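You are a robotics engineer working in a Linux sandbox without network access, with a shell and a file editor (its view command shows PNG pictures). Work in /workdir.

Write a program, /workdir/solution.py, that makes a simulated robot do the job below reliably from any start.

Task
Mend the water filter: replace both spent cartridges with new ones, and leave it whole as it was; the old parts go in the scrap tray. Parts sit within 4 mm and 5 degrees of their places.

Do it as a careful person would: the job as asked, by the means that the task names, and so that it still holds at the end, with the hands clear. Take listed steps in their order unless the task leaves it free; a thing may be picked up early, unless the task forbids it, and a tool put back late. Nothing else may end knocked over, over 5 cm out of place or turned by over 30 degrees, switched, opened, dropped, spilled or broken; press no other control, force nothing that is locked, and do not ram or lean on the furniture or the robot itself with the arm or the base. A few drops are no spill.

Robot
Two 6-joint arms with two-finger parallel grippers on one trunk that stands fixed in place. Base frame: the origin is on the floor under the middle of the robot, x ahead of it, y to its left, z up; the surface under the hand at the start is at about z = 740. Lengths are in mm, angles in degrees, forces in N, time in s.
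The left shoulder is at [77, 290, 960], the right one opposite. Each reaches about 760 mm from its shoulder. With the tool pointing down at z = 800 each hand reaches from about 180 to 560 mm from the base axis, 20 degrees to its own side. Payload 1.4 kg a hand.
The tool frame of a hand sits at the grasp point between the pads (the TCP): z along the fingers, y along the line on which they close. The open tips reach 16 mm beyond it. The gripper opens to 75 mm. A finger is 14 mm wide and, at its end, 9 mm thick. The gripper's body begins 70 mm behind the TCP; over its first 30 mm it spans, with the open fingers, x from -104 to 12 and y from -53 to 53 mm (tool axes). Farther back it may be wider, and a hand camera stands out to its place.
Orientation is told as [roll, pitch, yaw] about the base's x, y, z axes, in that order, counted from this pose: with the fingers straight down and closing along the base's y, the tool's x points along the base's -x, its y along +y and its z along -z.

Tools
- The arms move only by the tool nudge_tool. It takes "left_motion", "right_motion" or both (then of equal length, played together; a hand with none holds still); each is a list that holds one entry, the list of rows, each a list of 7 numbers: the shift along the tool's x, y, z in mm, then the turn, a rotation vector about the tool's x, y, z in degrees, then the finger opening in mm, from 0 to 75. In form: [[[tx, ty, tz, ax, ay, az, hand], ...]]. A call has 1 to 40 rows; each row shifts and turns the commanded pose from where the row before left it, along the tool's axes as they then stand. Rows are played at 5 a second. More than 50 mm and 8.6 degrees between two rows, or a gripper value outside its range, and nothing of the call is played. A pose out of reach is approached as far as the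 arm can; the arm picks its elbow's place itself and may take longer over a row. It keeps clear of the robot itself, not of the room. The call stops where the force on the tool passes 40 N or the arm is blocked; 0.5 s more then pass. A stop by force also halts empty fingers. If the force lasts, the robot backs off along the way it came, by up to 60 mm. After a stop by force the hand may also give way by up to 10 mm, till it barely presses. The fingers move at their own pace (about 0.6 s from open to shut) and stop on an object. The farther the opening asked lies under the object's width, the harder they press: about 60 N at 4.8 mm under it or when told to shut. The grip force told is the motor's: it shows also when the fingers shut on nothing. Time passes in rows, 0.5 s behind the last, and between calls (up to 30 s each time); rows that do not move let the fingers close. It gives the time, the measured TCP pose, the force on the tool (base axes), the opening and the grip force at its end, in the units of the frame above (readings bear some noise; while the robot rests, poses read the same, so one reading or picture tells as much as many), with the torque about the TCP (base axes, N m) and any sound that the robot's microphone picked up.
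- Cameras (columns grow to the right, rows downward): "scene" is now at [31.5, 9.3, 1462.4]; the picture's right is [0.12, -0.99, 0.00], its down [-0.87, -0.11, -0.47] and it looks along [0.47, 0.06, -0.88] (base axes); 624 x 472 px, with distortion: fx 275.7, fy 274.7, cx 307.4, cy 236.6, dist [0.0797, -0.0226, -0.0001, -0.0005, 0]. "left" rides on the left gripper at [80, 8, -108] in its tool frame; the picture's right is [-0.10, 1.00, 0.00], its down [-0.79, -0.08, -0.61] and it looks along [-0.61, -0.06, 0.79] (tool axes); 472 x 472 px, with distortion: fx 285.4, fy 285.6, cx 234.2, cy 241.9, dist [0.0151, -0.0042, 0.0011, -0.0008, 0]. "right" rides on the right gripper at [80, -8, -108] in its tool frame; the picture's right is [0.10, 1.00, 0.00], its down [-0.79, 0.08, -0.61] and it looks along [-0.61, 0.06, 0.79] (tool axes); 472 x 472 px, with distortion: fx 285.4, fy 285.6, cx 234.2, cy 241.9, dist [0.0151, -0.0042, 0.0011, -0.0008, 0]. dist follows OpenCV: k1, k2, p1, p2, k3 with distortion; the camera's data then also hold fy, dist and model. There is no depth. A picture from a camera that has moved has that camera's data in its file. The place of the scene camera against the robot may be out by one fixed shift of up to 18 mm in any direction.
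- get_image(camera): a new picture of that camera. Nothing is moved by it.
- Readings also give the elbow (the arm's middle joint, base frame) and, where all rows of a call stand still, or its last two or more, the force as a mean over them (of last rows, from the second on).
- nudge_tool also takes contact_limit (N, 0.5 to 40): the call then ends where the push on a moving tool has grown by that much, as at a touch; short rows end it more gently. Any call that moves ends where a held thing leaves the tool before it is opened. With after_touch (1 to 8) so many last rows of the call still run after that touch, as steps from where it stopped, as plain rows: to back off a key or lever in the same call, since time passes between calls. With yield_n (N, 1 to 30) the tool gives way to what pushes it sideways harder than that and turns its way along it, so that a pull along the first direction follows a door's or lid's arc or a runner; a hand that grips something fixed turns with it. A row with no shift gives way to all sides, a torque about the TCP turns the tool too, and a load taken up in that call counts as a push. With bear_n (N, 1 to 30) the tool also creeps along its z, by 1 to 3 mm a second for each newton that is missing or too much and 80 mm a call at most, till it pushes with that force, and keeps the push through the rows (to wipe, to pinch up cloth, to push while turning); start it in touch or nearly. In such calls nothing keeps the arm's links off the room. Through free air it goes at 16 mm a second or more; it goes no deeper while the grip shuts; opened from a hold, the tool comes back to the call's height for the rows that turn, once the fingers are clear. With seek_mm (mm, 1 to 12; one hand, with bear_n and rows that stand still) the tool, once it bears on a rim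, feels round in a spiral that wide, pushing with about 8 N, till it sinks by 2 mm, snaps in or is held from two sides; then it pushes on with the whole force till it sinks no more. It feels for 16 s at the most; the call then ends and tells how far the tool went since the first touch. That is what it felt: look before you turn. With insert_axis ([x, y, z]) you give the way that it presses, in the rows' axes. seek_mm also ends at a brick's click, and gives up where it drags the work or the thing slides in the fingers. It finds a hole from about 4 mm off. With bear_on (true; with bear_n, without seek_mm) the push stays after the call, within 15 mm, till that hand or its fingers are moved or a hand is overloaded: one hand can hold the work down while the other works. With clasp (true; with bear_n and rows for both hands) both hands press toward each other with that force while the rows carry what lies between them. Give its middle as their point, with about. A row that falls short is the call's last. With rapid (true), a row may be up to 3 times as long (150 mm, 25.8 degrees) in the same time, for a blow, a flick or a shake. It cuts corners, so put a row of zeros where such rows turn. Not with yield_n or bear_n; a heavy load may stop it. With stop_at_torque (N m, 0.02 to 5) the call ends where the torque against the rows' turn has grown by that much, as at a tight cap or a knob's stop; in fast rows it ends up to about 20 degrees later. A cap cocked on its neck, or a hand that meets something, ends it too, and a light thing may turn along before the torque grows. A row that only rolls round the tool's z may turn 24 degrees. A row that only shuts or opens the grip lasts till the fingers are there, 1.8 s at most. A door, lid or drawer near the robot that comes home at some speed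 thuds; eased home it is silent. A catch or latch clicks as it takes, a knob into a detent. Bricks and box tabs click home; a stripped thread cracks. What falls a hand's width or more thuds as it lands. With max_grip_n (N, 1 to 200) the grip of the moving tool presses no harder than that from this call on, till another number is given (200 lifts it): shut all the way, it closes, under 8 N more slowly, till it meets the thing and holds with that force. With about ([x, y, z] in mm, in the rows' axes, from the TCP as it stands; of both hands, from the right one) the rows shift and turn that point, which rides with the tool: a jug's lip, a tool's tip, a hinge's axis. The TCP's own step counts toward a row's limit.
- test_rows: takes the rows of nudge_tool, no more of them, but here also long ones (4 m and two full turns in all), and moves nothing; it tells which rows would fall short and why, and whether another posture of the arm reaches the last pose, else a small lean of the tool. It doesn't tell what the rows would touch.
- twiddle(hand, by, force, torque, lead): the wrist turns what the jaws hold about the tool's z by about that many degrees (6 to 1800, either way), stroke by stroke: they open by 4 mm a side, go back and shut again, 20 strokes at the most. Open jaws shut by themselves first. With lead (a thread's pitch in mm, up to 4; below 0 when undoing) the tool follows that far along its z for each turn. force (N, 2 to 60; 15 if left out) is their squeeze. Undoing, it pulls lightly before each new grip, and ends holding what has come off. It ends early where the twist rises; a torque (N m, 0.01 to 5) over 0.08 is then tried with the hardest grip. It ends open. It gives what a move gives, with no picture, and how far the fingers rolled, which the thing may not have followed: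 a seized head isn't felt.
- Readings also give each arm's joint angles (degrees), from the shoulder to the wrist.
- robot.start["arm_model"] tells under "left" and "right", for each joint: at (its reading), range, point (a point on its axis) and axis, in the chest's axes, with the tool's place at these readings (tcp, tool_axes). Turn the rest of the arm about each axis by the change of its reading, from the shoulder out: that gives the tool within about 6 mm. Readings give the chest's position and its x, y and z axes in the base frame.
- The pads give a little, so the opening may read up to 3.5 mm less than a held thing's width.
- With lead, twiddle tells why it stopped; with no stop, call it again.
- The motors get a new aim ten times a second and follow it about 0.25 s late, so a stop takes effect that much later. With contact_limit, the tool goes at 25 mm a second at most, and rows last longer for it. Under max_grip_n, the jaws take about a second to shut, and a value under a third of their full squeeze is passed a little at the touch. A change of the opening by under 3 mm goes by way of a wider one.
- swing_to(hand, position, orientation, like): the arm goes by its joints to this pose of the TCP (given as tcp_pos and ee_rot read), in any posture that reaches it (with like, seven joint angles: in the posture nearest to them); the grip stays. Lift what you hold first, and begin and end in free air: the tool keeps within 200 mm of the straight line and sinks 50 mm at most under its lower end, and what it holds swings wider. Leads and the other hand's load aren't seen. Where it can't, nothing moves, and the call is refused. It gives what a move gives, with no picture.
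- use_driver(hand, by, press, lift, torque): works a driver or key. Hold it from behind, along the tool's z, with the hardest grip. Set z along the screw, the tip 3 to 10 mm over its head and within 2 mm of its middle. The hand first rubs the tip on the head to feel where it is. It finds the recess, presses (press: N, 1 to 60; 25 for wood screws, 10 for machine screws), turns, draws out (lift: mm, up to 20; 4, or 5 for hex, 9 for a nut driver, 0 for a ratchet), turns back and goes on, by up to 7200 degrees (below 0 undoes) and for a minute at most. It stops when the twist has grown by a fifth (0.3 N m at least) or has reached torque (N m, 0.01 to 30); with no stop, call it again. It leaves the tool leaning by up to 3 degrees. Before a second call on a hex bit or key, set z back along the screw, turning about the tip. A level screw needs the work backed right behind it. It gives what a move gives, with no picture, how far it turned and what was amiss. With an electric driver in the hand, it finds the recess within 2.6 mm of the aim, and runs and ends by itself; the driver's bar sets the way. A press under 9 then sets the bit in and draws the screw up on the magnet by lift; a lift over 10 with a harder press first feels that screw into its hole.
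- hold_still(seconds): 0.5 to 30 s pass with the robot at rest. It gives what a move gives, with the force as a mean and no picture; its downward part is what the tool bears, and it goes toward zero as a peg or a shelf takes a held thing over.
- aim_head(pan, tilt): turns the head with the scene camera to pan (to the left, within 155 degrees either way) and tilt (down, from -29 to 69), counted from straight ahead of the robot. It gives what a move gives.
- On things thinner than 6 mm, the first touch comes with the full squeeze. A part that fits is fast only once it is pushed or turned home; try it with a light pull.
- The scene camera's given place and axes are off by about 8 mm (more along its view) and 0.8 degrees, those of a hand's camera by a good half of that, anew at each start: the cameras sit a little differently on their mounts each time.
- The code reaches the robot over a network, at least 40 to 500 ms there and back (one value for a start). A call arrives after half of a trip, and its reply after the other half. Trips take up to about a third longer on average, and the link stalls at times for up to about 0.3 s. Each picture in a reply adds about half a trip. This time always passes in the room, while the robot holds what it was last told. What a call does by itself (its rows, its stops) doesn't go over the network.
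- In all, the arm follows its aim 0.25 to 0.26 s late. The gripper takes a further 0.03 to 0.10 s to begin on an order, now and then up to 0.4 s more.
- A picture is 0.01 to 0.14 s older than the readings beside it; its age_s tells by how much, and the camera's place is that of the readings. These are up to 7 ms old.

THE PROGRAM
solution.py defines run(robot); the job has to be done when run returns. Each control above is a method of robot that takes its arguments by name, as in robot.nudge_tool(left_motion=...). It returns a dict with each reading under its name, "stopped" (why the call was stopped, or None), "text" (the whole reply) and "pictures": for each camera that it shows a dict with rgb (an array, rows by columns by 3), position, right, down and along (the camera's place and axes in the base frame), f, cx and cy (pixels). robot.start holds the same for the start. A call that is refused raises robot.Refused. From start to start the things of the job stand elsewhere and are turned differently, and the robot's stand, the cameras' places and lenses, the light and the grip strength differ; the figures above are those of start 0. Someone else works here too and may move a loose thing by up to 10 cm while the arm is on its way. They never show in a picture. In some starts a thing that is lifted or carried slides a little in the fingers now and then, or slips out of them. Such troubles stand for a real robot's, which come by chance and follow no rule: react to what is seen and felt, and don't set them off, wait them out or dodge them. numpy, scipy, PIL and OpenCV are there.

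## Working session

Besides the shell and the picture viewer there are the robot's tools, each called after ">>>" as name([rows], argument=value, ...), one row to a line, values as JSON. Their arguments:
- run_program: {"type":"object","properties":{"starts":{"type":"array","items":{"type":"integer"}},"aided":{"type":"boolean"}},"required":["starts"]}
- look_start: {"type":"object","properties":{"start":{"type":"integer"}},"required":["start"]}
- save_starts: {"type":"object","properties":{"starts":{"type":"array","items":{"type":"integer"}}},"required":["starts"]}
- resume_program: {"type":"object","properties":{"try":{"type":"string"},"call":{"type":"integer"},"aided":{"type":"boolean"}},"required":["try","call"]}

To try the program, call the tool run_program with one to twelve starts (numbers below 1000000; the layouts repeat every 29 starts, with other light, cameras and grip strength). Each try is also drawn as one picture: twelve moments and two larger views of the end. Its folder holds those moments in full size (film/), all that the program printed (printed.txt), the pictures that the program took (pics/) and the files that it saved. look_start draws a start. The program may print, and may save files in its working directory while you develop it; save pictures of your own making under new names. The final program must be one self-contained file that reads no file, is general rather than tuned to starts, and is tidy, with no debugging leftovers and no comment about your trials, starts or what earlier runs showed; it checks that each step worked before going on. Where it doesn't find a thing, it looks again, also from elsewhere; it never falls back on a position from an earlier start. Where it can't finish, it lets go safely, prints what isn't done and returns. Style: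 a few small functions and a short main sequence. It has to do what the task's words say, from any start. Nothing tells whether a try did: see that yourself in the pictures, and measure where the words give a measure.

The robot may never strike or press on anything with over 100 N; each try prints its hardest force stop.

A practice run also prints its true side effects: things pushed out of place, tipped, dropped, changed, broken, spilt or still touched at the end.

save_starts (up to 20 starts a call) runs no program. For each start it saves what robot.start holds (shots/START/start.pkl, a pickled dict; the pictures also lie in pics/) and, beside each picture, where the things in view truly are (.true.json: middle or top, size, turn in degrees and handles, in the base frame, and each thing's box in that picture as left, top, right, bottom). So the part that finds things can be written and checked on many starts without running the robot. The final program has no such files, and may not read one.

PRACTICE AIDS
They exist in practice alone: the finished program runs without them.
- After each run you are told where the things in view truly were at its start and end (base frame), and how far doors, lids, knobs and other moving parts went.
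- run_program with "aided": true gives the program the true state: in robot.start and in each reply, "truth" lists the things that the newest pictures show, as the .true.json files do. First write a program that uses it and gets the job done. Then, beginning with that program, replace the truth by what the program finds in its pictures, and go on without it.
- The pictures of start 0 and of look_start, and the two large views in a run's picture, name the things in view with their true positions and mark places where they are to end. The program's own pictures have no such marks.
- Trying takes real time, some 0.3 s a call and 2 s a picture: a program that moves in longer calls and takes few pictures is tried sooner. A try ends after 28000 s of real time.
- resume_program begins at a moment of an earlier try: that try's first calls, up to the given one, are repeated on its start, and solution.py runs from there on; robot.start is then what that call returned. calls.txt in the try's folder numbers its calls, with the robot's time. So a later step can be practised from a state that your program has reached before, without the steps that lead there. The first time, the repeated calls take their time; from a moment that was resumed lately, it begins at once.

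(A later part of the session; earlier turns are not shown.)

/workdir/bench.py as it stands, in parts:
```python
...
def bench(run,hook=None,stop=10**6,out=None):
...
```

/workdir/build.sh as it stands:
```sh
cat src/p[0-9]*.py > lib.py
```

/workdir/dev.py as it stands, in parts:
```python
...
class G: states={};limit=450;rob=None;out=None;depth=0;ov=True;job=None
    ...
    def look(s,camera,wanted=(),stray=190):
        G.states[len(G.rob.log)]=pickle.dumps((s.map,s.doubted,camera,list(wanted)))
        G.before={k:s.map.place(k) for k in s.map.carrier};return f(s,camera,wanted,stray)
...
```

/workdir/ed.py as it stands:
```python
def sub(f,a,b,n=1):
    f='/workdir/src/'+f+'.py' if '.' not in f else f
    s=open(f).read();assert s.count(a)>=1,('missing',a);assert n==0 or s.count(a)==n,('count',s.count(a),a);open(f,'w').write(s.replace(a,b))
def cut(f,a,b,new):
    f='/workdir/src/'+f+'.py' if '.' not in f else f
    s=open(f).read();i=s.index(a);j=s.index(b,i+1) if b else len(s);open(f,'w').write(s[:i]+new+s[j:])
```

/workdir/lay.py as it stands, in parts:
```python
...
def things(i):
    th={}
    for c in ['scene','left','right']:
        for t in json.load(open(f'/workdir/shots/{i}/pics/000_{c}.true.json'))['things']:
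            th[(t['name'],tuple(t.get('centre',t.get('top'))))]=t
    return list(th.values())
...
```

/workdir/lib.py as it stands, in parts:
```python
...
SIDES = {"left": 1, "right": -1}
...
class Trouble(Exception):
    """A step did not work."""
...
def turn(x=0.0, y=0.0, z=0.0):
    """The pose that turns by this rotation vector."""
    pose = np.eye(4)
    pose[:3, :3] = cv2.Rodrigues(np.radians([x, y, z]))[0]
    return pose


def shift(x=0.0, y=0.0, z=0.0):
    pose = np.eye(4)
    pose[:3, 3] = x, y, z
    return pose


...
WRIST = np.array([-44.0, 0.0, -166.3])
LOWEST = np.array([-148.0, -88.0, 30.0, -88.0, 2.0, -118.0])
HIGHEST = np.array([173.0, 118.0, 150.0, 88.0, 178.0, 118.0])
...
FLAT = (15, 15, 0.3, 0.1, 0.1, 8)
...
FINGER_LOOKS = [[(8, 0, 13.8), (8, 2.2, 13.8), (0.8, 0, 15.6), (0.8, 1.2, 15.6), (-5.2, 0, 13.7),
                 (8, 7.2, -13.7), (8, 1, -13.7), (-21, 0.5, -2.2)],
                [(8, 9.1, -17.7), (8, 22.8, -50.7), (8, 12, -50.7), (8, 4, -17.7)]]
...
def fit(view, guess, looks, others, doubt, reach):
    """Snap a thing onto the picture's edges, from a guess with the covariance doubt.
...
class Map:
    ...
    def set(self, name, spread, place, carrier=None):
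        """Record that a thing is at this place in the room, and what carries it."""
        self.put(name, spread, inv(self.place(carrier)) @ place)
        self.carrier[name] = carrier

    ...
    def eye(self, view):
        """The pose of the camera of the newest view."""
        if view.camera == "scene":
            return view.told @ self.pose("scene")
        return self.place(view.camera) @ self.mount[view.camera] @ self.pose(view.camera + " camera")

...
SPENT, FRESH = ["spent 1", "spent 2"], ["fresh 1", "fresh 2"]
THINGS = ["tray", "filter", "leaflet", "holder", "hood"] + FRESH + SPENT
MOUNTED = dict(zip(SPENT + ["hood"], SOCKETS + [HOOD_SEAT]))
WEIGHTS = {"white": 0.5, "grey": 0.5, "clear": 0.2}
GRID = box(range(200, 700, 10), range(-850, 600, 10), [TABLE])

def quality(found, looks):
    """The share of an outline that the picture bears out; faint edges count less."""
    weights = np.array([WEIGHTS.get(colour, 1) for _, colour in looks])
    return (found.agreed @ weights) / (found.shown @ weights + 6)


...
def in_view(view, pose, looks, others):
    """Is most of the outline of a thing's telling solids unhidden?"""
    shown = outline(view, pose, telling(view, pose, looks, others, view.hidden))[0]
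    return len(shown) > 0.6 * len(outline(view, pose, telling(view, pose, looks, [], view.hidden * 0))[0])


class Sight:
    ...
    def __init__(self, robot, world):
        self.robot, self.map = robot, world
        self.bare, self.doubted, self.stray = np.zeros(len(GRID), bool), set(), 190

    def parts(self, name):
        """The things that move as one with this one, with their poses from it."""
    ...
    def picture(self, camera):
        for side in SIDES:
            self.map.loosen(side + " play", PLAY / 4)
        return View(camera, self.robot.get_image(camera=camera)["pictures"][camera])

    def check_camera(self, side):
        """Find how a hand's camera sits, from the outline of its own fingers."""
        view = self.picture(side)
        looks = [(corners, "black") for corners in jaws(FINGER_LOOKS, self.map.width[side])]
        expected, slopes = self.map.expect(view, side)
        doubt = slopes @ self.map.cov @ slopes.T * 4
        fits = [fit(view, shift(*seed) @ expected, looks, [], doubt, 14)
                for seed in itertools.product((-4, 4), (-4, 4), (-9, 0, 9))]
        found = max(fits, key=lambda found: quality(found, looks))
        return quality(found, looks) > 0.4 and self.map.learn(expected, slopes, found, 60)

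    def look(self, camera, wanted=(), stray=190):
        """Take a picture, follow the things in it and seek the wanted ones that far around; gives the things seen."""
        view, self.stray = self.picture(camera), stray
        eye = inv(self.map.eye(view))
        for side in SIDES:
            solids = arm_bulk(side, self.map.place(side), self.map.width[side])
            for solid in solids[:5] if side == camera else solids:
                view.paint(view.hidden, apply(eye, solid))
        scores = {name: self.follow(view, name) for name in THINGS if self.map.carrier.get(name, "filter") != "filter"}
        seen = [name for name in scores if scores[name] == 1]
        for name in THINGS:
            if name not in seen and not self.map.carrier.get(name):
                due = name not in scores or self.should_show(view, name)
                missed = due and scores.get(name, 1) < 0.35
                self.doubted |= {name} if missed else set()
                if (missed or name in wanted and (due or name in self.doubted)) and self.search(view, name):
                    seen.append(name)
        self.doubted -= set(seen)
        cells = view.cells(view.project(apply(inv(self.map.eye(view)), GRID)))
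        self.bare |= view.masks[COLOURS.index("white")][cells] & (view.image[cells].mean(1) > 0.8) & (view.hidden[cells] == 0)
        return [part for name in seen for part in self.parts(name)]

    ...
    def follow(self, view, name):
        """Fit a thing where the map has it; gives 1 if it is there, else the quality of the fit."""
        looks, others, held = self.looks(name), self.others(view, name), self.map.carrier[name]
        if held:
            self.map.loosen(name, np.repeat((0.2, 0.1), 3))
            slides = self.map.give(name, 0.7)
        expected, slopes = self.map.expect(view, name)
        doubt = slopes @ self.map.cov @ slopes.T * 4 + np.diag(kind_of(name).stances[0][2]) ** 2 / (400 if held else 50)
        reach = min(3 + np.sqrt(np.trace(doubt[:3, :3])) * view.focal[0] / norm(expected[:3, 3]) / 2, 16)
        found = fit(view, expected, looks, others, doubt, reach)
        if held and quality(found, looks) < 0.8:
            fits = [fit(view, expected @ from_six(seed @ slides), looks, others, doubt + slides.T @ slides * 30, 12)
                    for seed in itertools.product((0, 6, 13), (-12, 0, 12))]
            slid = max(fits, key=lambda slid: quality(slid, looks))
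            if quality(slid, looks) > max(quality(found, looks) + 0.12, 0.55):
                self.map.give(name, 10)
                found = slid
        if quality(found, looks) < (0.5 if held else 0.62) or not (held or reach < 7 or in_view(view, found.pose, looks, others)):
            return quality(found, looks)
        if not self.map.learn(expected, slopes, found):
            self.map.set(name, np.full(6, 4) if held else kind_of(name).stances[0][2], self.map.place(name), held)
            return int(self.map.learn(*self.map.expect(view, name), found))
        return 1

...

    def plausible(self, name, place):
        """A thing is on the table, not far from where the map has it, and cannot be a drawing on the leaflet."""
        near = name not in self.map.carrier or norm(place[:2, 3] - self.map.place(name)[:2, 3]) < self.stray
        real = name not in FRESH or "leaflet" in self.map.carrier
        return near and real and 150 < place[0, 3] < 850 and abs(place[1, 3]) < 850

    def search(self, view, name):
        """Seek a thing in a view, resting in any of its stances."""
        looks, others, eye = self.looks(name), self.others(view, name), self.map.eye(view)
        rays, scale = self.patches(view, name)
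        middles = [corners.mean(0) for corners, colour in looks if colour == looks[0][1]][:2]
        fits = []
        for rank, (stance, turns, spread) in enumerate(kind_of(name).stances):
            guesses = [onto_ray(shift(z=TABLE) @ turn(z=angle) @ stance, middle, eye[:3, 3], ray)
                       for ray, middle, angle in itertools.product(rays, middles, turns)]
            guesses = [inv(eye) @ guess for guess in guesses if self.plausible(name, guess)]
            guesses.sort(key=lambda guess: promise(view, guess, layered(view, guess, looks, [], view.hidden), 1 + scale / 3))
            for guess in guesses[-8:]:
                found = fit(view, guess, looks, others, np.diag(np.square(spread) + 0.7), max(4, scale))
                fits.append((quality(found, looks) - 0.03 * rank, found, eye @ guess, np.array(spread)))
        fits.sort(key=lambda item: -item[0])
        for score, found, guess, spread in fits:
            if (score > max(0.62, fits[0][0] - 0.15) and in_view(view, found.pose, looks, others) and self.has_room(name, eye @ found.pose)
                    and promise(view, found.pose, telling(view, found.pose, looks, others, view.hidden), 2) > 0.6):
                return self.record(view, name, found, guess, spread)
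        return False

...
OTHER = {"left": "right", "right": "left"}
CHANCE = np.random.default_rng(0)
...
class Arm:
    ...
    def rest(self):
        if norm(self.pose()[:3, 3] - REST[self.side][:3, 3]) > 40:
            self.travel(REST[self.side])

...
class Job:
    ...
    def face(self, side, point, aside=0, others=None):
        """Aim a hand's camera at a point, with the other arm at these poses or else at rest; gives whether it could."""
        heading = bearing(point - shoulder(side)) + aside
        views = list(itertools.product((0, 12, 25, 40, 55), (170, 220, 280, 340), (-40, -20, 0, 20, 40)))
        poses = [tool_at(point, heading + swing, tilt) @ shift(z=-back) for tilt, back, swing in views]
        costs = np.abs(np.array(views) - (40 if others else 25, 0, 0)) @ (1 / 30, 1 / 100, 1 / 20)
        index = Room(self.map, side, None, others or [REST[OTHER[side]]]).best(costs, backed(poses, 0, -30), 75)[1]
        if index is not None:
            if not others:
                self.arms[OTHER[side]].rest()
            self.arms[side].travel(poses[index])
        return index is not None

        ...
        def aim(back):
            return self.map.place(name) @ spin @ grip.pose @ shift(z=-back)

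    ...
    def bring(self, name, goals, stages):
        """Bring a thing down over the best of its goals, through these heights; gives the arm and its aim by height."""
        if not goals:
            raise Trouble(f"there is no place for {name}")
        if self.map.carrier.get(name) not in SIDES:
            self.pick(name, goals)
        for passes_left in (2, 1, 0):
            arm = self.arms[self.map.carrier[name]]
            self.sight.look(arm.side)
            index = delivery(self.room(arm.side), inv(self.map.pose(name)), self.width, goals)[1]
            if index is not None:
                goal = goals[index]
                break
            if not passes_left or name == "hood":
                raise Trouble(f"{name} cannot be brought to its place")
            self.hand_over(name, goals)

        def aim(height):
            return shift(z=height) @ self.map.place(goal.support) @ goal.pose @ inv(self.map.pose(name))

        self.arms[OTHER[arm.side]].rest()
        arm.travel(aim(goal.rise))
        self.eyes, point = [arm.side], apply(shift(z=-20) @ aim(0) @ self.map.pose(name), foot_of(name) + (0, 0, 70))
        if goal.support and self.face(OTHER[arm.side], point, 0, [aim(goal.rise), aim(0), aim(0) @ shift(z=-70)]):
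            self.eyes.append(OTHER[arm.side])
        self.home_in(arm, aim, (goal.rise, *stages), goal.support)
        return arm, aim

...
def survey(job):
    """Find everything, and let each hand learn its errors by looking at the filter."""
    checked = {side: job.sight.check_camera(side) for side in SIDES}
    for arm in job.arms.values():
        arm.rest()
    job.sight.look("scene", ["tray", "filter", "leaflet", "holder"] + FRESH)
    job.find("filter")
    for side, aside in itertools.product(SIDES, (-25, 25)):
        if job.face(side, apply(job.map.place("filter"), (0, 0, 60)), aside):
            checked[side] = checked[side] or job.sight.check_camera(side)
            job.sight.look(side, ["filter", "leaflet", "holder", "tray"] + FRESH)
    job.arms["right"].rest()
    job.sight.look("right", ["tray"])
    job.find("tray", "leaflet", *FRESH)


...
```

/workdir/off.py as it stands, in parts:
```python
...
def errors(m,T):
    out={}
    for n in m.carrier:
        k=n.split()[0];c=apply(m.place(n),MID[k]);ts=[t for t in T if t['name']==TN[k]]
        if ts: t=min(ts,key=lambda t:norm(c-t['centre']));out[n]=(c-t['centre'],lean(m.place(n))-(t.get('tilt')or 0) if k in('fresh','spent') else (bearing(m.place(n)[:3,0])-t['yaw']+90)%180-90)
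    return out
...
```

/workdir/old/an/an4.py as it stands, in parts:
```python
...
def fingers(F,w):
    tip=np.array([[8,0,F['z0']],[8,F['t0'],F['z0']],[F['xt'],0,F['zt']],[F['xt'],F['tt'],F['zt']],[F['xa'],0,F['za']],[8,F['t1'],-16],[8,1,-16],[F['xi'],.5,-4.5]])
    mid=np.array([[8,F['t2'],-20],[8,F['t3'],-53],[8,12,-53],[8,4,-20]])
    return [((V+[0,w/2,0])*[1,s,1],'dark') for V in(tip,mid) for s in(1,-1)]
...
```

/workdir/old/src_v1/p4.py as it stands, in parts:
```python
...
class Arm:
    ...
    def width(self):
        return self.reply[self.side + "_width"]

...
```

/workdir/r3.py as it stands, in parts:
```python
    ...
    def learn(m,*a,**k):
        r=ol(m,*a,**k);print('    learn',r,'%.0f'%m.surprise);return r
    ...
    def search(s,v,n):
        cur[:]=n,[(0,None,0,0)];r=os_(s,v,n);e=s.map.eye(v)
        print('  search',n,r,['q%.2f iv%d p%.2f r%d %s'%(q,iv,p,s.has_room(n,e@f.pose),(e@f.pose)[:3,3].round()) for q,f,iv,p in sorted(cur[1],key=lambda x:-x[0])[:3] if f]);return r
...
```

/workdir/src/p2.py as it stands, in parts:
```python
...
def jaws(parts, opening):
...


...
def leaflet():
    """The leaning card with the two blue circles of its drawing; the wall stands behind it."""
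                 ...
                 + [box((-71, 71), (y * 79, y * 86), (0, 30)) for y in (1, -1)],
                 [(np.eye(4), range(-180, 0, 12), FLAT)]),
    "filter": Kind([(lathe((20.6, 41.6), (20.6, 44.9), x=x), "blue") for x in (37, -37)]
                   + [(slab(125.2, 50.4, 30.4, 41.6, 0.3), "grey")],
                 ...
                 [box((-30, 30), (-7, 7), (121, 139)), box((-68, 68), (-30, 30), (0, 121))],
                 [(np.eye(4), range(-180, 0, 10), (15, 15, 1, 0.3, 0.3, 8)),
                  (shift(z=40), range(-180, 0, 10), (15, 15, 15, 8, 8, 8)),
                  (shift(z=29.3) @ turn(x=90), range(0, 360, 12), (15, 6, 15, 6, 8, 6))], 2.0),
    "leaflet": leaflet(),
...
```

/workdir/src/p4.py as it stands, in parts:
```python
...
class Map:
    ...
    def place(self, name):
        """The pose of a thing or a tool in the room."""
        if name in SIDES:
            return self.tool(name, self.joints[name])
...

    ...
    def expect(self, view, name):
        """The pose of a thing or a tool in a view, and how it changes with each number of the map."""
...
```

View /workdir/v/a.png

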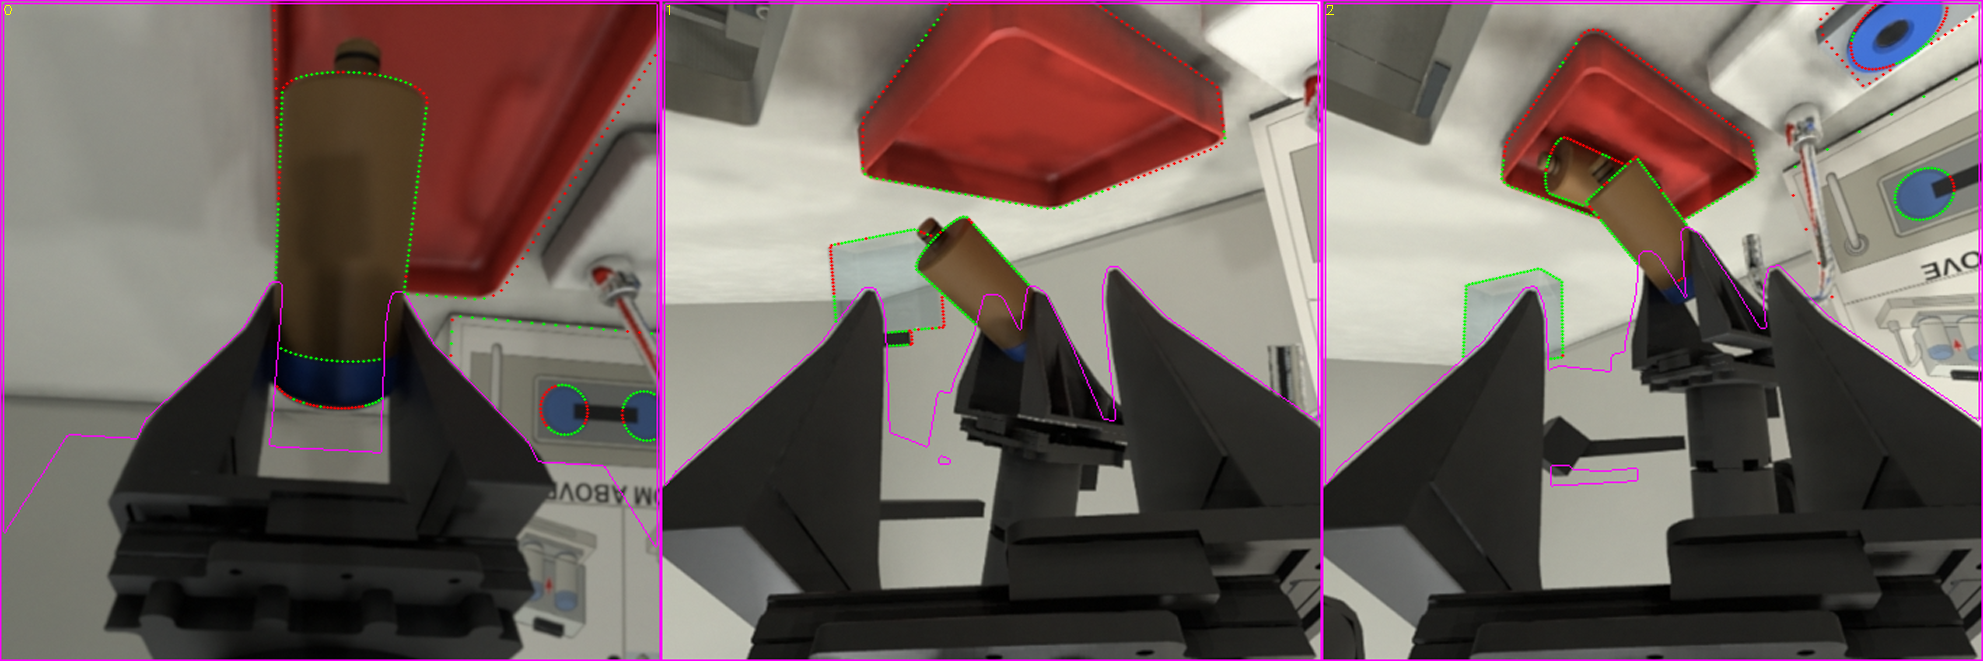

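```bash
cd /workdir && cp -r src old/src_019 && cat > e.py <<'E'
from ed import *
sub('p1','LOWEST = np.array([-148.0, -88.0,','LOWEST = np.array([-148.0, -50.0,')
sub('p2','[(np.eye(4), range(-180, 0, 12), FLAT)]),\n    "filter"','[(np.eye(4), range(0, 360, 12), FLAT)]),\n    "filter"')
sub('p2','[(np.eye(4), range(-180, 0, 12), FLAT)]),\n    "spent"','[(np.eye(4), range(0, 360, 12), FLAT)]),\n    "spent"')
sub('p2','''                 [(np.eye(4), range(-180, 0, 10), (15, 15, 1, 0.3, 0.3, 8)),
                  (shift(z=40), range(-180, 0, 10), (15, 15, 15, 8, 8, 8)),
                  (shift(z=29.3) @ turn(x=90), range(0, 360, 12), (15, 6, 15, 6, 8, 6))], 2.0),''',
'''                 [(np.eye(4), range(0, 360, 10), (15, 15, 1, 0.3, 0.3, 8)),
                  (shift(z=40), range(0, 360, 10), (15, 15, 15, 8, 8, 8))]
                 + [(shift(z=29.3) @ turn(x=x), range(0, 360, 12), (15, 6, 15, 6, 8, 6)) for x in (90, -90)], 2.0),''')
sub('p5','THINGS = ["tray", "filter",','THINGS = ["filter", "tray",')
sub('p5','GRID = box','ENOUGH = {"tray": 0.45}\nGRID = box')
sub('p5','''np.zeros(len(GRID), bool), set(), 190
''','''np.zeros(len(GRID), bool), set(), 190
        self.tuned = {"scene"}
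''')
cut('p5','    def check_camera(self, side):','    def look(self','''    def lock_on(self, view, name, looks, seeds, enough):
        """Fit something from several starts around where it is expected, and learn from the best fit."""
        expected, slopes = self.map.expect(view, name)
        doubt = slopes @ self.map.cov @ slopes.T * 4
        fits = [fit(view, seed @ expected, looks, [], doubt, 14) for seed in seeds]
        found = max(fits, key=lambda found: quality(found, looks))
        return quality(found, looks) > enough and self.map.learn(expected, slopes, found, 60)

    def check_camera(self, side):
        """Find how a hand's camera sits, from the outline of its own fingers."""
        looks = [(corners, "black") for corners in jaws(FINGER_LOOKS, self.map.width[side])]
        seeds = [shift(*seed) for seed in itertools.product((-4, 4), (-4, 4), (-9, 0, 9))]
        return self.lock_on(self.picture(side), side, looks, seeds, 0.4)

    def tune(self, view):
        """An arm's errors are large at first: its camera is trusted only once it has found the filter."""
        if view.camera not in self.tuned:
            seeds = [turn(*seed) for seed in itertools.product(range(-8, 9, 4), repeat=2)]
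            locked = "filter" in self.map.carrier and self.lock_on(view, "filter", self.looks("filter"), seeds, 0.62)
            if locked or self.search(view, "filter"):
                self.tuned.add(view.camera)
        return view.camera in self.tuned

''')
sub('p5','''        scores = {name: self.follow''','''        if not self.tune(view):
            return []
        scores = {name: self.follow''')
sub('p5','''        if quality(found, looks) < (0.5 if held else 0.62) or not (held or reach < 7 or in_view(view, found.pose, looks, others)):
''','''        trusted = held or reach < 10 or in_view(view, found.pose, looks, others)
        if quality(found, looks) < (0.5 if held else ENOUGH.get(name, 0.62)) or not trusted:
''')
cut('p5','    def plausible(self','    def search(self','''    def plausible(self, name, place):
        """A thing is on the table, not turned round or far from where the map has it, and no drawing on the leaflet."""
        known = self.map.place(name) if name in self.map.carrier else shift(*place[:3, 3]) @ turn(z=-90)
        near = norm((place - known)[:2, 3]) < self.stray and (name in SPENT + FRESH or place[:3, 0] @ known[:3, 0] > 0)
        real = name not in FRESH or "leaflet" in self.map.carrier
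        return near and real and 150 < place[0, 3] < 850 and abs(place[1, 3]) < 850

''')
sub('p5','''        fits = []
        for rank''','''        fits, slack = [], 0.7 if view.camera in self.tuned else np.repeat((100, 16), 3)
        for rank''')
sub('p5','np.diag(np.square(spread) + 0.7)','np.diag(np.square(spread) + slack)')
sub('p5','score > max(0.62, fits[0][0] - 0.15)','score > max(ENOUGH.get(name, 0.62), fits[0][0] - 0.15)')
sub('p8','''@ (1 / 30, 1 / 100, 1 / 20)
''','''@ (1 / 30, 1 / 100, 1 / 20)
        costs += CHANCE.random(len(views)) * self.whim * 2
''')
sub('p8','''        if goal.support and self.face(OTHER[arm.side], point, 0, [aim(goal.rise), aim(0), aim(0) @ shift(z=-70)]):
            self.eyes.append(OTHER[arm.side])
''','''        if goal.support and self.face(OTHER[arm.side], point, 0, [aim(goal.rise), aim(0), aim(0) @ shift(z=-70)]):
            self.eyes.append(OTHER[arm.side])
''')
sub('p9','''    job.arms["right"].rest()
    job.sight.look("right", ["tray"])
''','''    if not job.sight.tuned.issuperset(SIDES):
        raise Trouble("a hand's camera does not find the filter")
    job.arms["right"].rest()
    job.sight.look("right", ["tray"])
''')
E
python3 e.py && sh build.sh && cat > sv.py <<'E'
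"""survey replays"""
from bench import *
for run in sys.argv[1:]:
    T=[l for l in open(f'runs/{run}/trace.txt') if 'take_off_hood' in l];stop=int(T[0].split()[0]) if T else 10**6;stop=min(stop,25)
    info=[]
    def hook(k,S,c,w):
        if k<0: info.append(S)
    t=time.time();rows=bench(run,hook,stop);S=info[-1]
    truth=lay.things(int(run.split('start')[1])%29);E=errors(S.map,truth);c=E['filter'][0]*(1,1,0)
    print(run,' '.join(c_[0]+':'+''.join(n[0] if n!='filter' else 'F' for n in seen if n not in MOUNTED)+'?'*len(d) for k,c_,seen,car,E_,d in rows),'F',c[:2],fmt({k:(e-c,a) for k,(e,a) in E.items() if k not in MOUNTED and (norm(e-c)>4 or abs(a)>2.5)}),[n for n in THINGS if n not in S.map.carrier],'%.0fs'%(time.time()-t),flush=True)
E
export OMP_NUM_THREADS=1; R=$(cd runs; ls -d 01[789]_start*); python3 sv.py $(echo $R | tr ' ' '\n' | awk 'NR%2') > /tmp/a 2>&1 & python3 sv.py $(echo $R | tr ' ' '\n' | awk 'NR%2==0') > /tmp/b 2>&1; wait; cat /tmp/a /tmp/b
```

```text
017_start0 s:Ftlhff l:Ftl l:Ftlh r:Fthfl r:Ff r:t F [6.2 0.2] tray(-2,-4,0|-1) leaflet(11,-3,-0|-0) holder(4,-0,0|-1) fresh1(4,2,-0|0) fresh2(5,3,1|0) [] 24s
017_start9 s:Ftlhff l:Ftl l:Ftlh r:Fhf r:Flhf r:t F [6.1 3. ] leaflet(7,2,-0|-1) [] 21s
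018_start1 s:Ftlhf l:Ftlf l:Ftlh r:Ftlhf r:Flhff r:t F [-5.1 -4.3]  [] 24s
018_start2 s:Ftlhf l:Ftl l:Ftlh r:Fth r:Flf r:tl s:Ftlhf l:Flhff F [-1.5 -2.7] leaflet(3,-4,0|-0) fresh1(5,-3,1|0) [] 32s
018_start23 l:F l:F l:Ftlhf r:Ftlhff r:Flhff r:t s: F [-11.1   0.7]  [] 26s
018_start7 s:Ftlhff l:Ftlf l:Ftlhf r:Fthf r:Flff r:t F [3.3 0.9] leaflet(6,-0,-0|-2) [] 18s
019_start10 s:Ftlhff l:Ftl l:Fth r:Fhf r:Flff r:t F [ 0.4 -0.7]  [] 22s
019_start22 s:Ftlhff l:Ftl l:Ftlhff r:Flhf r:Flhff r:t F [-9.4  1.8]  [] 24s
019_start3 s:Ftlhff l:Ftl l:Ftlhff r:Ftlhff r:Ff r:tl F [13.9  1.5] tray(3,-5,-0|-0) fresh2(5,1,-2|-1) [] 19s
019_start6 s:Ftlhff l:Ftlf l:Ftf r:Fhff r:Fhff r:tl F [ 2.  -1.5] tray(1,-5,-0|-0) leaflet(7,-9,0|-1) [] 22s
019_start8 s:Ftlhff l:Ftlhf l:Ftlhff r:Flhff r:hffF r:t F [-6.9  4.3]  [] 22s
017_start22 s:Ftlhff l:Ftl l:Ftlhff r:Flhff r:Flhff r:t F [-9.3  1.9]  [] 25s
018_start0 s:Ftlhff l:Ftl l:Ftlh r:Ftlhf r:Fhf r:tl F [6.4 0.6] tray(-2,-4,-0|-1) leaflet(8,-9,0|-3) holder(4,1,0|-1) fresh1(4,3,-0|0) fresh2(5,4,1|0) [] 22s
018_start18 s:Ftlff l:Ftlf l:Ftff r:Ftfflh r:Flhff r:tl F [-7.7  1.3]  [] 23s
018_start22 s:Ftlhff l:Ftl l:Flhff r:Flhff r:Flhff r:t F [-9.5  2.3]  [] 22s
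018_start5 s:Ftlhff l:Ftl l:Ftlh r:Flhff r:Flhf r:tl F [8.1 4.9] tray(4,-3,0|0) [] 25s
019_start1 s:Ftlhf l:Ftlf l:Ftlhf r:Flhf r:Flhf r:t r:l s:Ftlhf F [-5.4 -4.7]  [] 24s
019_start18 s:Ftlff l:Ftlf l:Flf r:Ftlffh r:Flhf r:tl F [-6.6  1.1] leaflet(5,-3,-0|-2) [] 25s
019_start23 l:F l:F l:Ftlhf r:Ftlhff r:Flhf r:t l:lff F [-11.2   0.3] fresh1(3,-1,-1|-5) [] 27s
019_start4 s:Flhff l:Flt l:Fth r:Fhf r:Flhff r:t F [10.1 -2.9]  [] 22s
019_start7 s:Ftlhff l:Ftlf l:Ftlhf r:Fthf r:Flff r:t F [3.8 0.7] leaflet(6,-1,-0|-2) [] 21s
```

>>> run_program(starts=[40,41,42,43,44,45,46,48,49,50,53,54], aided=true)

```text
start 40: the program ran to its end; ended at 569 s after 260 calls; force stops 0; side effects: none; picture: runs/020_start40/film.png
truly, at the start (base frame, mm): water filter middle [479.0, -77.0, 828.0], turned -87.0 degrees; filter hood middle [483.0, -55.0, 839.0], turned -87.0 degrees; fresh cartridge middle [399.0, 75.0, 794.0], turned 133.0 degrees; fresh cartridge middle [368.0, 200.0, 794.0], turned 77.0 degrees; spent cartridge middle [481.0, -19.0, 825.0], turned -87.0 degrees; spent cartridge middle [485.0, -92.0, 825.0], turned -87.0 degrees; filter scrap top [435.0, -290.0, 744.0], turned -90.0 degrees; scrap tray middle [435.0, -290.0, 755.0], turned -90.0 degrees; cartridge holder middle [470.0, 150.0, 751.0], turned -90.0 degrees; filter leaflet middle [655.0, -170.0, 873.0], turned -89.0 degrees
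truly, at the end (base frame, mm): water filter middle [479.0, -77.0, 828.0], turned -87.0 degrees; filter hood middle [483.0, -56.0, 839.0], turned -88.0 degrees; fresh cartridge middle [481.0, -19.0, 825.0], turned 120.0 degrees; fresh cartridge middle [485.0, -93.0, 825.0], turned 20.0 degrees; spent cartridge middle [484.0, -288.0, 766.0], turned 179.0 degrees; spent cartridge middle [376.0, -275.0, 766.0], turned -180.0 degrees; filter scrap top [435.0, -288.0, 744.0], turned -91.0 degrees; scrap tray middle [435.0, -288.0, 755.0], turned -91.0 degrees

calls 261 t 569.0 cpu 111

start 41: the program ran to its end; ended at 561 s after 238 calls; force stops 0; side effects: none; picture: runs/020_start41/film.png
truly, at the start (base frame, mm): water filter middle [459.0, 19.0, 828.0], turned -90.0 degrees; filter hood middle [463.0, 41.0, 839.0], turned -90.0 degrees; fresh cartridge middle [428.0, 205.0, 794.0], turned 35.0 degrees; fresh cartridge middle [566.0, -13.0, 794.0], turned -37.0 degrees; spent cartridge middle [463.0, 78.0, 825.0], turned -90.0 degrees; spent cartridge middle [464.0, 4.0, 825.0], turned -90.0 degrees; filter scrap top [485.0, -190.0, 744.0], turned -90.0 degrees; scrap tray middle [485.0, -190.0, 755.0], turned -90.0 degrees; cartridge holder middle [520.0, 250.0, 751.0], turned -90.0 degrees
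truly, at the end (base frame, mm): water filter middle [459.0, 19.0, 828.0], turned -90.0 degrees; filter hood middle [463.0, 42.0, 839.0], turned -90.0 degrees; fresh cartridge middle [464.0, 77.0, 825.0], turned 5.0 degrees; fresh cartridge middle [464.0, 3.0, 825.0], turned -51.0 degrees; spent cartridge middle [524.0, -178.0, 766.0], turned 179.0 degrees; spent cartridge middle [437.0, -177.0, 766.0], turned 1.0 degrees; filter scrap top [485.0, -190.0, 744.0], turned -90.0 degrees; cartridge holder middle [520.0, 250.0, 751.0], turned -90.0 degrees; scrap tray middle [485.0, -190.0, 755.0], turned -90.0 degrees

calls 239 t 560.5 cpu 122

start 42: the program ran to its end; ended at 502 s after 234 calls; force stops 0; side effects: none; picture: runs/020_start42/film.png
truly, at the start (base frame, mm): water filter middle [432.0, -50.0, 828.0], turned -86.0 degrees; filter hood middle [436.0, -28.0, 839.0], turned -86.0 degrees; fresh cartridge middle [385.0, 206.0, 794.0], turned -62.0 degrees; fresh cartridge middle [393.0, 110.0, 794.0], turned 9.0 degrees; spent cartridge middle [433.0, 9.0, 825.0], turned -86.0 degrees; spent cartridge middle [438.0, -65.0, 825.0], turned -86.0 degrees; filter scrap top [435.0, -290.0, 744.0], turned -90.0 degrees; scrap tray middle [435.0, -290.0, 755.0], turned -90.0 degrees; filter leaflet middle [668.0, -86.0, 873.0], turned -90.0 degrees; cartridge holder middle [470.0, 150.0, 751.0], turned -90.0 degrees
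truly, at the end (base frame, mm): water filter middle [432.0, -50.0, 828.0], turned -86.0 degrees; filter hood middle [434.0, -28.0, 839.0], turned -86.0 degrees; fresh cartridge middle [433.0, 8.0, 825.0], turned -73.0 degrees; fresh cartridge middle [438.0, -66.0, 825.0], turned -1.0 degrees; spent cartridge middle [495.0, -278.0, 766.0], turned 180.0 degrees; spent cartridge middle [392.0, -277.0, 766.0], turned -1.0 degrees; filter scrap top [435.0, -290.0, 744.0], turned -90.0 degrees; scrap tray middle [435.0, -290.0, 755.0], turned -90.0 degrees; cartridge holder middle [470.0, 150.0, 751.0], turned -90.0 degrees

calls 235 t 502.1 cpu 123

start 43: the program ran to its end; ended at 550 s after 267 calls; force stops 0; side effects: none; picture: runs/020_start43/film.png
truly, at the start (base frame, mm): water filter middle [338.0, -142.0, 828.0], turned -76.0 degrees; filter hood middle [338.0, -120.0, 839.0], turned -76.0 degrees; fresh cartridge middle [459.0, -46.0, 794.0], turned -22.0 degrees; fresh cartridge middle [321.0, 95.0, 794.0], turned 127.0 degrees; spent cartridge middle [328.0, -84.0, 825.0], turned -76.0 degrees; spent cartridge middle [347.0, -156.0, 825.0], turned -76.0 degrees; filter scrap top [385.0, -340.0, 744.0], turned -90.0 degrees; cartridge holder middle [420.0, 100.0, 751.0], turned -90.0 degrees; scrap tray middle [385.0, -340.0, 755.0], turned -90.0 degrees; filter leaflet middle [614.0, -115.0, 873.0], turned -90.0 degrees
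truly, at the end (base frame, mm): water filter middle [338.0, -142.0, 828.0], turned -76.0 degrees; filter hood middle [339.0, -120.0, 839.0], turned -75.0 degrees; fresh cartridge middle [328.0, -85.0, 825.0], turned -38.0 degrees; fresh cartridge middle [347.0, -156.0, 825.0], turned 126.0 degrees; spent cartridge middle [371.0, -355.0, 766.0], turned -90.0 degrees; spent cartridge middle [385.0, -309.0, 766.0], turned 89.0 degrees; filter scrap top [385.0, -340.0, 744.0], turned -90.0 degrees; scrap tray middle [385.0, -340.0, 755.0], turned -90.0 degrees
135 the right arm was stopped; 140 the right arm was stopped;
calls 268 t 550.4 cpu 123

start 44: the program ran to its end; ended at 621 s after 291 calls; force stops 0; side effects: none; picture: runs/020_start44/film.png
truly, at the start (base frame, mm): water filter middle [385.0, -124.0, 828.0], turned -87.0 degrees; filter hood middle [388.0, -103.0, 839.0], turned -87.0 degrees; fresh cartridge middle [512.0, -58.0, 794.0], turned -3.0 degrees; fresh cartridge middle [366.0, 54.0, 794.0], turned 32.0 degrees; spent cartridge middle [386.0, -66.0, 825.0], turned -87.0 degrees; spent cartridge middle [390.0, -139.0, 825.0], turned -87.0 degrees; filter scrap top [435.0, -340.0, 744.0], turned -90.0 degrees; scrap tray middle [435.0, -340.0, 755.0], turned -90.0 degrees; cartridge holder middle [470.0, 100.0, 751.0], turned -90.0 degrees; filter leaflet middle [666.0, -100.0, 873.0], turned -90.0 degrees
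truly, at the end (base frame, mm): water filter middle [385.0, -124.0, 828.0], turned -87.0 degrees; filter hood middle [387.0, -101.0, 839.0], turned -87.0 degrees; fresh cartridge middle [390.0, -139.0, 825.0], turned 2.0 degrees; fresh cartridge middle [386.0, -65.0, 825.0], turned 36.0 degrees; spent cartridge middle [484.0, -348.0, 766.0], turned 178.0 degrees; spent cartridge middle [390.0, -327.0, 766.0], turned 0.0 degrees; filter scrap top [435.0, -339.0, 744.0], turned -90.0 degrees; scrap tray middle [435.0, -339.0, 755.0], turned -90.0 degrees
truly, parts that move: door lever turns from 0 (shut) to 40 (open) degrees: -0 at the start, -0 to -0 on the way, -0 at the end

calls 292 t 621.1 cpu 165

start 45: the program ran to its end; ended at 107 s after 38 calls; force stops 0; side effects: none; picture: runs/020_start45/film.png
truly, at the start (base frame, mm): water filter middle [414.0, -6.0, 828.0], turned -89.0 degrees; filter hood middle [418.0, 16.0, 839.0], turned -89.0 degrees; fresh cartridge middle [584.0, 217.0, 794.0], turned 177.0 degrees; fresh cartridge middle [364.0, 166.0, 794.0], turned 162.0 degrees; spent cartridge middle [417.0, 53.0, 825.0], turned -89.0 degrees; spent cartridge middle [419.0, -21.0, 825.0], turned -89.0 degrees; filter scrap top [435.0, -240.0, 744.0], turned -90.0 degrees; scrap tray middle [435.0, -240.0, 755.0], turned -90.0 degrees; cartridge holder middle [470.0, 200.0, 751.0], turned -90.0 degrees; filter leaflet middle [651.0, -76.0, 873.0], turned -93.0 degrees
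truly, at the end (base frame, mm): water filter middle [414.0, -6.0, 828.0], turned -89.0 degrees; filter hood middle [362.0, -382.0, 770.0], turned -111.0 degrees; fresh cartridge middle [584.0, 217.0, 794.0], turned 177.0 degrees; fresh cartridge middle [364.0, 166.0, 794.0], turned 162.0 degrees; spent cartridge middle [417.0, 53.0, 825.0], turned -89.0 degrees; spent cartridge middle [419.0, -21.0, 825.0], turned -89.0 degrees; filter scrap top [434.0, -235.0, 744.0], turned -91.0 degrees; scrap tray middle [434.0, -235.0, 755.0], turned -91.0 degrees; cartridge holder middle [470.0, 200.0, 751.0], turned -90.0 degrees
Gave up: no hand can take hood. Not done: take_off_hood, scrap spent 1, scrap spent 2, install fresh 1, install fresh 2, put_on_hood, check_tray
32 the right arm was stopped; 38 no hand can take hood; 38 no hand can take hood; 38 no hand can take hood; 38 no hand can take hood; 38 no hand can take hood;
calls 39 t 106.7 cpu 43

start 46: the program ran to its end; ended at 604 s after 276 calls; force stops 0; side effects: none; picture: runs/020_start46/film.png
truly, at the start (base frame, mm): water filter middle [482.0, -112.0, 828.0], turned -63.0 degrees; filter hood middle [476.0, -90.0, 839.0], turned -63.0 degrees; fresh cartridge middle [427.0, 63.0, 794.0], turned 111.0 degrees; fresh cartridge middle [442.0, 138.0, 794.0], turned 174.0 degrees; spent cartridge middle [460.0, -57.0, 825.0], turned -63.0 degrees; spent cartridge middle [493.0, -124.0, 825.0], turned -63.0 degrees; scrap tray middle [485.0, -340.0, 755.0], turned -90.0 degrees; filter leaflet middle [714.0, -99.0, 873.0], turned -91.0 degrees
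truly, at the end (base frame, mm): water filter middle [482.0, -112.0, 828.0], turned -63.0 degrees; filter hood middle [477.0, -91.0, 839.0], turned -62.0 degrees; fresh cartridge middle [494.0, -124.0, 825.0], turned 48.0 degrees; fresh cartridge middle [460.0, -57.0, 825.0], turned 156.0 degrees; spent cartridge middle [541.0, -349.0, 766.0], turned -180.0 degrees; spent cartridge middle [426.0, -327.0, 766.0], turned 0.0 degrees; filter scrap top [485.0, -340.0, 744.0], turned -90.0 degrees; scrap tray middle [485.0, -340.0, 755.0], turned -90.0 degrees

calls 277 t 603.6 cpu 114

start 48: the program ran to its end; ended at 615 s after 268 calls; force stops 0; side effects: none; picture: runs/020_start48/film.png
truly, at the start (base frame, mm): water filter middle [436.0, -8.0, 828.0], turned -111.0 degrees; filter hood middle [448.0, 10.0, 839.0], turned -111.0 degrees; fresh cartridge middle [406.0, 241.0, 794.0], turned -30.0 degrees; fresh cartridge middle [365.0, 164.0, 794.0], turned -57.0 degrees; spent cartridge middle [461.0, 45.0, 825.0], turned -111.0 degrees; spent cartridge middle [435.0, -24.0, 825.0], turned -111.0 degrees; filter scrap top [435.0, -240.0, 744.0], turned -90.0 degrees; scrap tray middle [435.0, -240.0, 755.0], turned -90.0 degrees; cartridge holder middle [470.0, 200.0, 751.0], turned -90.0 degrees; filter leaflet middle [664.0, -15.0, 873.0], turned -90.0 degrees
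truly, at the end (base frame, mm): water filter middle [436.0, -8.0, 828.0], turned -111.0 degrees; filter hood middle [448.0, 11.0, 839.0], turned -111.0 degrees; fresh cartridge middle [435.0, -24.0, 825.0], turned -66.0 degrees; fresh cartridge middle [461.0, 45.0, 825.0], turned -63.0 degrees; spent cartridge middle [480.0, -241.0, 766.0], turned -179.0 degrees; spent cartridge middle [381.0, -227.0, 766.0], turned 180.0 degrees; filter scrap top [435.0, -240.0, 744.0], turned -90.0 degrees; scrap tray middle [435.0, -240.0, 755.0], turned -90.0 degrees; cartridge holder middle [470.0, 200.0, 751.0], turned -90.0 degrees
35 the right arm was stopped;
calls 269 t 614.6 cpu 132

start 49: the program ran to its end; ended at 566 s after 271 calls; force stops 0; side effects: none; picture: runs/020_start49/film.png
truly, at the start (base frame, mm): water filter middle [349.0, -59.0, 828.0], turned -96.0 degrees; filter hood middle [356.0, -38.0, 839.0], turned -96.0 degrees; fresh cartridge middle [409.0, 163.0, 762.0], turned 131.0 degrees; fresh cartridge middle [232.0, 15.0, 794.0], turned -4.0 degrees; spent cartridge middle [360.0, -2.0, 825.0], turned -96.0 degrees; spent cartridge middle [352.0, -75.0, 825.0], turned -96.0 degrees; filter scrap top [335.0, -290.0, 744.0], turned -90.0 degrees; scrap tray middle [335.0, -290.0, 755.0], turned -90.0 degrees; cartridge holder middle [334.0, 153.0, 751.0], turned -92.0 degrees; filter leaflet middle [551.0, -56.0, 873.0], turned -84.0 degrees
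truly, at the end (base frame, mm): water filter middle [349.0, -59.0, 828.0], turned -96.0 degrees; filter hood middle [356.0, -39.0, 839.0], turned -95.0 degrees; fresh cartridge middle [358.0, -4.0, 826.0], turned 39.0 degrees; fresh cartridge middle [352.0, -76.0, 825.0], turned 35.0 degrees; spent cartridge middle [335.0, -252.0, 766.0], turned -90.0 degrees; spent cartridge middle [318.0, -331.0, 766.0], turned -92.0 degrees; filter scrap top [335.0, -290.0, 744.0], turned -90.0 degrees; scrap tray middle [335.0, -290.0, 755.0], turned -90.0 degrees; cartridge holder middle [333.0, 153.0, 751.0], turned -92.0 degrees; door lever middle [692.0, 461.0, 1021.0], turned to -0.0 degrees (shut 0.0, open 40.0)
truly, parts that move: door lever turns from 0 (shut) to 40 (open) degrees: -0 at the start, -0 to -0 on the way, -0 at the end
30 the right arm was stopped;
calls 272 t 565.6 cpu 132

start 50: the program ran to its end; ended at 641 s after 272 calls; force stops 0; side effects: none; picture: runs/020_start50/film.png
truly, at the start (base frame, mm): water filter middle [440.0, -13.0, 828.0], turned -58.0 degrees; filter hood middle [433.0, 8.0, 839.0], turned -58.0 degrees; fresh cartridge middle [596.0, 238.0, 762.0], turned -86.0 degrees; fresh cartridge middle [406.0, 193.0, 794.0], turned 40.0 degrees; spent cartridge middle [413.0, 40.0, 825.0], turned -58.0 degrees; spent cartridge middle [452.0, -23.0, 825.0], turned -58.0 degrees; filter scrap top [435.0, -240.0, 744.0], turned -90.0 degrees; scrap tray middle [435.0, -240.0, 755.0], turned -90.0 degrees; filter leaflet middle [669.0, -29.0, 873.0], turned -90.0 degrees; cartridge holder middle [495.0, 204.0, 751.0], turned -87.0 degrees
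truly, at the end (base frame, mm): water filter middle [440.0, -13.0, 828.0], turned -58.0 degrees; filter hood middle [433.0, 8.0, 839.0], turned -57.0 degrees; fresh cartridge middle [411.0, 39.0, 826.0], turned -117.0 degrees; fresh cartridge middle [452.0, -23.0, 825.0], turned 12.0 degrees; spent cartridge middle [483.0, -247.0, 766.0], turned 179.0 degrees; spent cartridge middle [385.0, -229.0, 766.0], turned -180.0 degrees; filter scrap top [435.0, -240.0, 744.0], turned -90.0 degrees; scrap tray middle [435.0, -240.0, 755.0], turned -90.0 degrees; cartridge holder middle [495.0, 204.0, 751.0], turned -87.0 degrees
truly, parts that move: door lever turns from 0 (shut) to 40 (open) degrees: -0 at the start, -0 to -0 on the way, -0 at the end

calls 273 t 640.2 cpu 138

start 53: the program ran to its end; ended at 560 s after 245 calls; force stops 0; side effects: none; picture: runs/020_start53/film.png
truly, at the start (base frame, mm): water filter middle [396.0, -24.0, 828.0], turned -81.0 degrees; filter hood middle [397.0, -2.0, 839.0], turned -81.0 degrees; fresh cartridge middle [512.0, 190.0, 794.0], turned 24.0 degrees; fresh cartridge middle [400.0, 155.0, 794.0], turned 110.0 degrees; spent cartridge middle [391.0, 34.0, 825.0], turned -81.0 degrees; spent cartridge middle [403.0, -39.0, 825.0], turned -81.0 degrees; filter scrap top [435.0, -240.0, 744.0], turned -90.0 degrees; cartridge holder middle [470.0, 200.0, 751.0], turned -90.0 degrees; scrap tray middle [435.0, -240.0, 755.0], turned -90.0 degrees; filter leaflet middle [663.0, -34.0, 873.0], turned -88.0 degrees
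truly, at the end (base frame, mm): water filter middle [396.0, -24.0, 828.0], turned -81.0 degrees; filter hood middle [397.0, -2.0, 839.0], turned -82.0 degrees; fresh cartridge middle [403.0, -39.0, 825.0], turned 2.0 degrees; fresh cartridge middle [392.0, 34.0, 825.0], turned 103.0 degrees; spent cartridge middle [487.0, -227.0, 766.0], turned 180.0 degrees; spent cartridge middle [382.0, -227.0, 766.0], turned 179.0 degrees; filter scrap top [435.0, -239.0, 744.0], turned -90.0 degrees; scrap tray middle [435.0, -239.0, 755.0], turned -90.0 degrees; cartridge holder middle [470.0, 200.0, 751.0], turned -90.0 degrees

calls 246 t 559.8 cpu 124

start 54: the program ran to its end; ended at 593 s after 275 calls; force stops 0; side effects: none; picture: runs/020_start54/film.png
truly, at the start (base frame, mm): water filter middle [347.0, 6.0, 828.0], turned -92.0 degrees; filter hood middle [353.0, 28.0, 839.0], turned -92.0 degrees; fresh cartridge middle [314.0, 287.0, 794.0], turned -128.0 degrees; fresh cartridge middle [451.0, -54.0, 794.0], turned -50.0 degrees; spent cartridge middle [354.0, 65.0, 825.0], turned -92.0 degrees; spent cartridge middle [351.0, -9.0, 825.0], turned -92.0 degrees; filter scrap top [385.0, -190.0, 744.0], turned -90.0 degrees; cartridge holder middle [420.0, 250.0, 751.0], turned -90.0 degrees; scrap tray middle [385.0, -190.0, 755.0], turned -90.0 degrees; filter leaflet middle [613.0, 72.0, 873.0], turned -93.0 degrees
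truly, at the end (base frame, mm): water filter middle [347.0, 6.0, 828.0], turned -92.0 degrees; filter hood middle [352.0, 29.0, 839.0], turned -92.0 degrees; fresh cartridge middle [351.0, -10.0, 825.0], turned 112.0 degrees; fresh cartridge middle [354.0, 64.0, 825.0], turned -6.0 degrees; spent cartridge middle [437.0, -199.0, 766.0], turned 179.0 degrees; spent cartridge middle [337.0, -176.0, 766.0], turned -1.0 degrees; filter scrap top [385.0, -189.0, 744.0], turned -91.0 degrees; cartridge holder middle [420.0, 250.0, 751.0], turned -90.0 degrees; scrap tray middle [385.0, -189.0, 755.0], turned -91.0 degrees

calls 276 t 592.9 cpu 123
```

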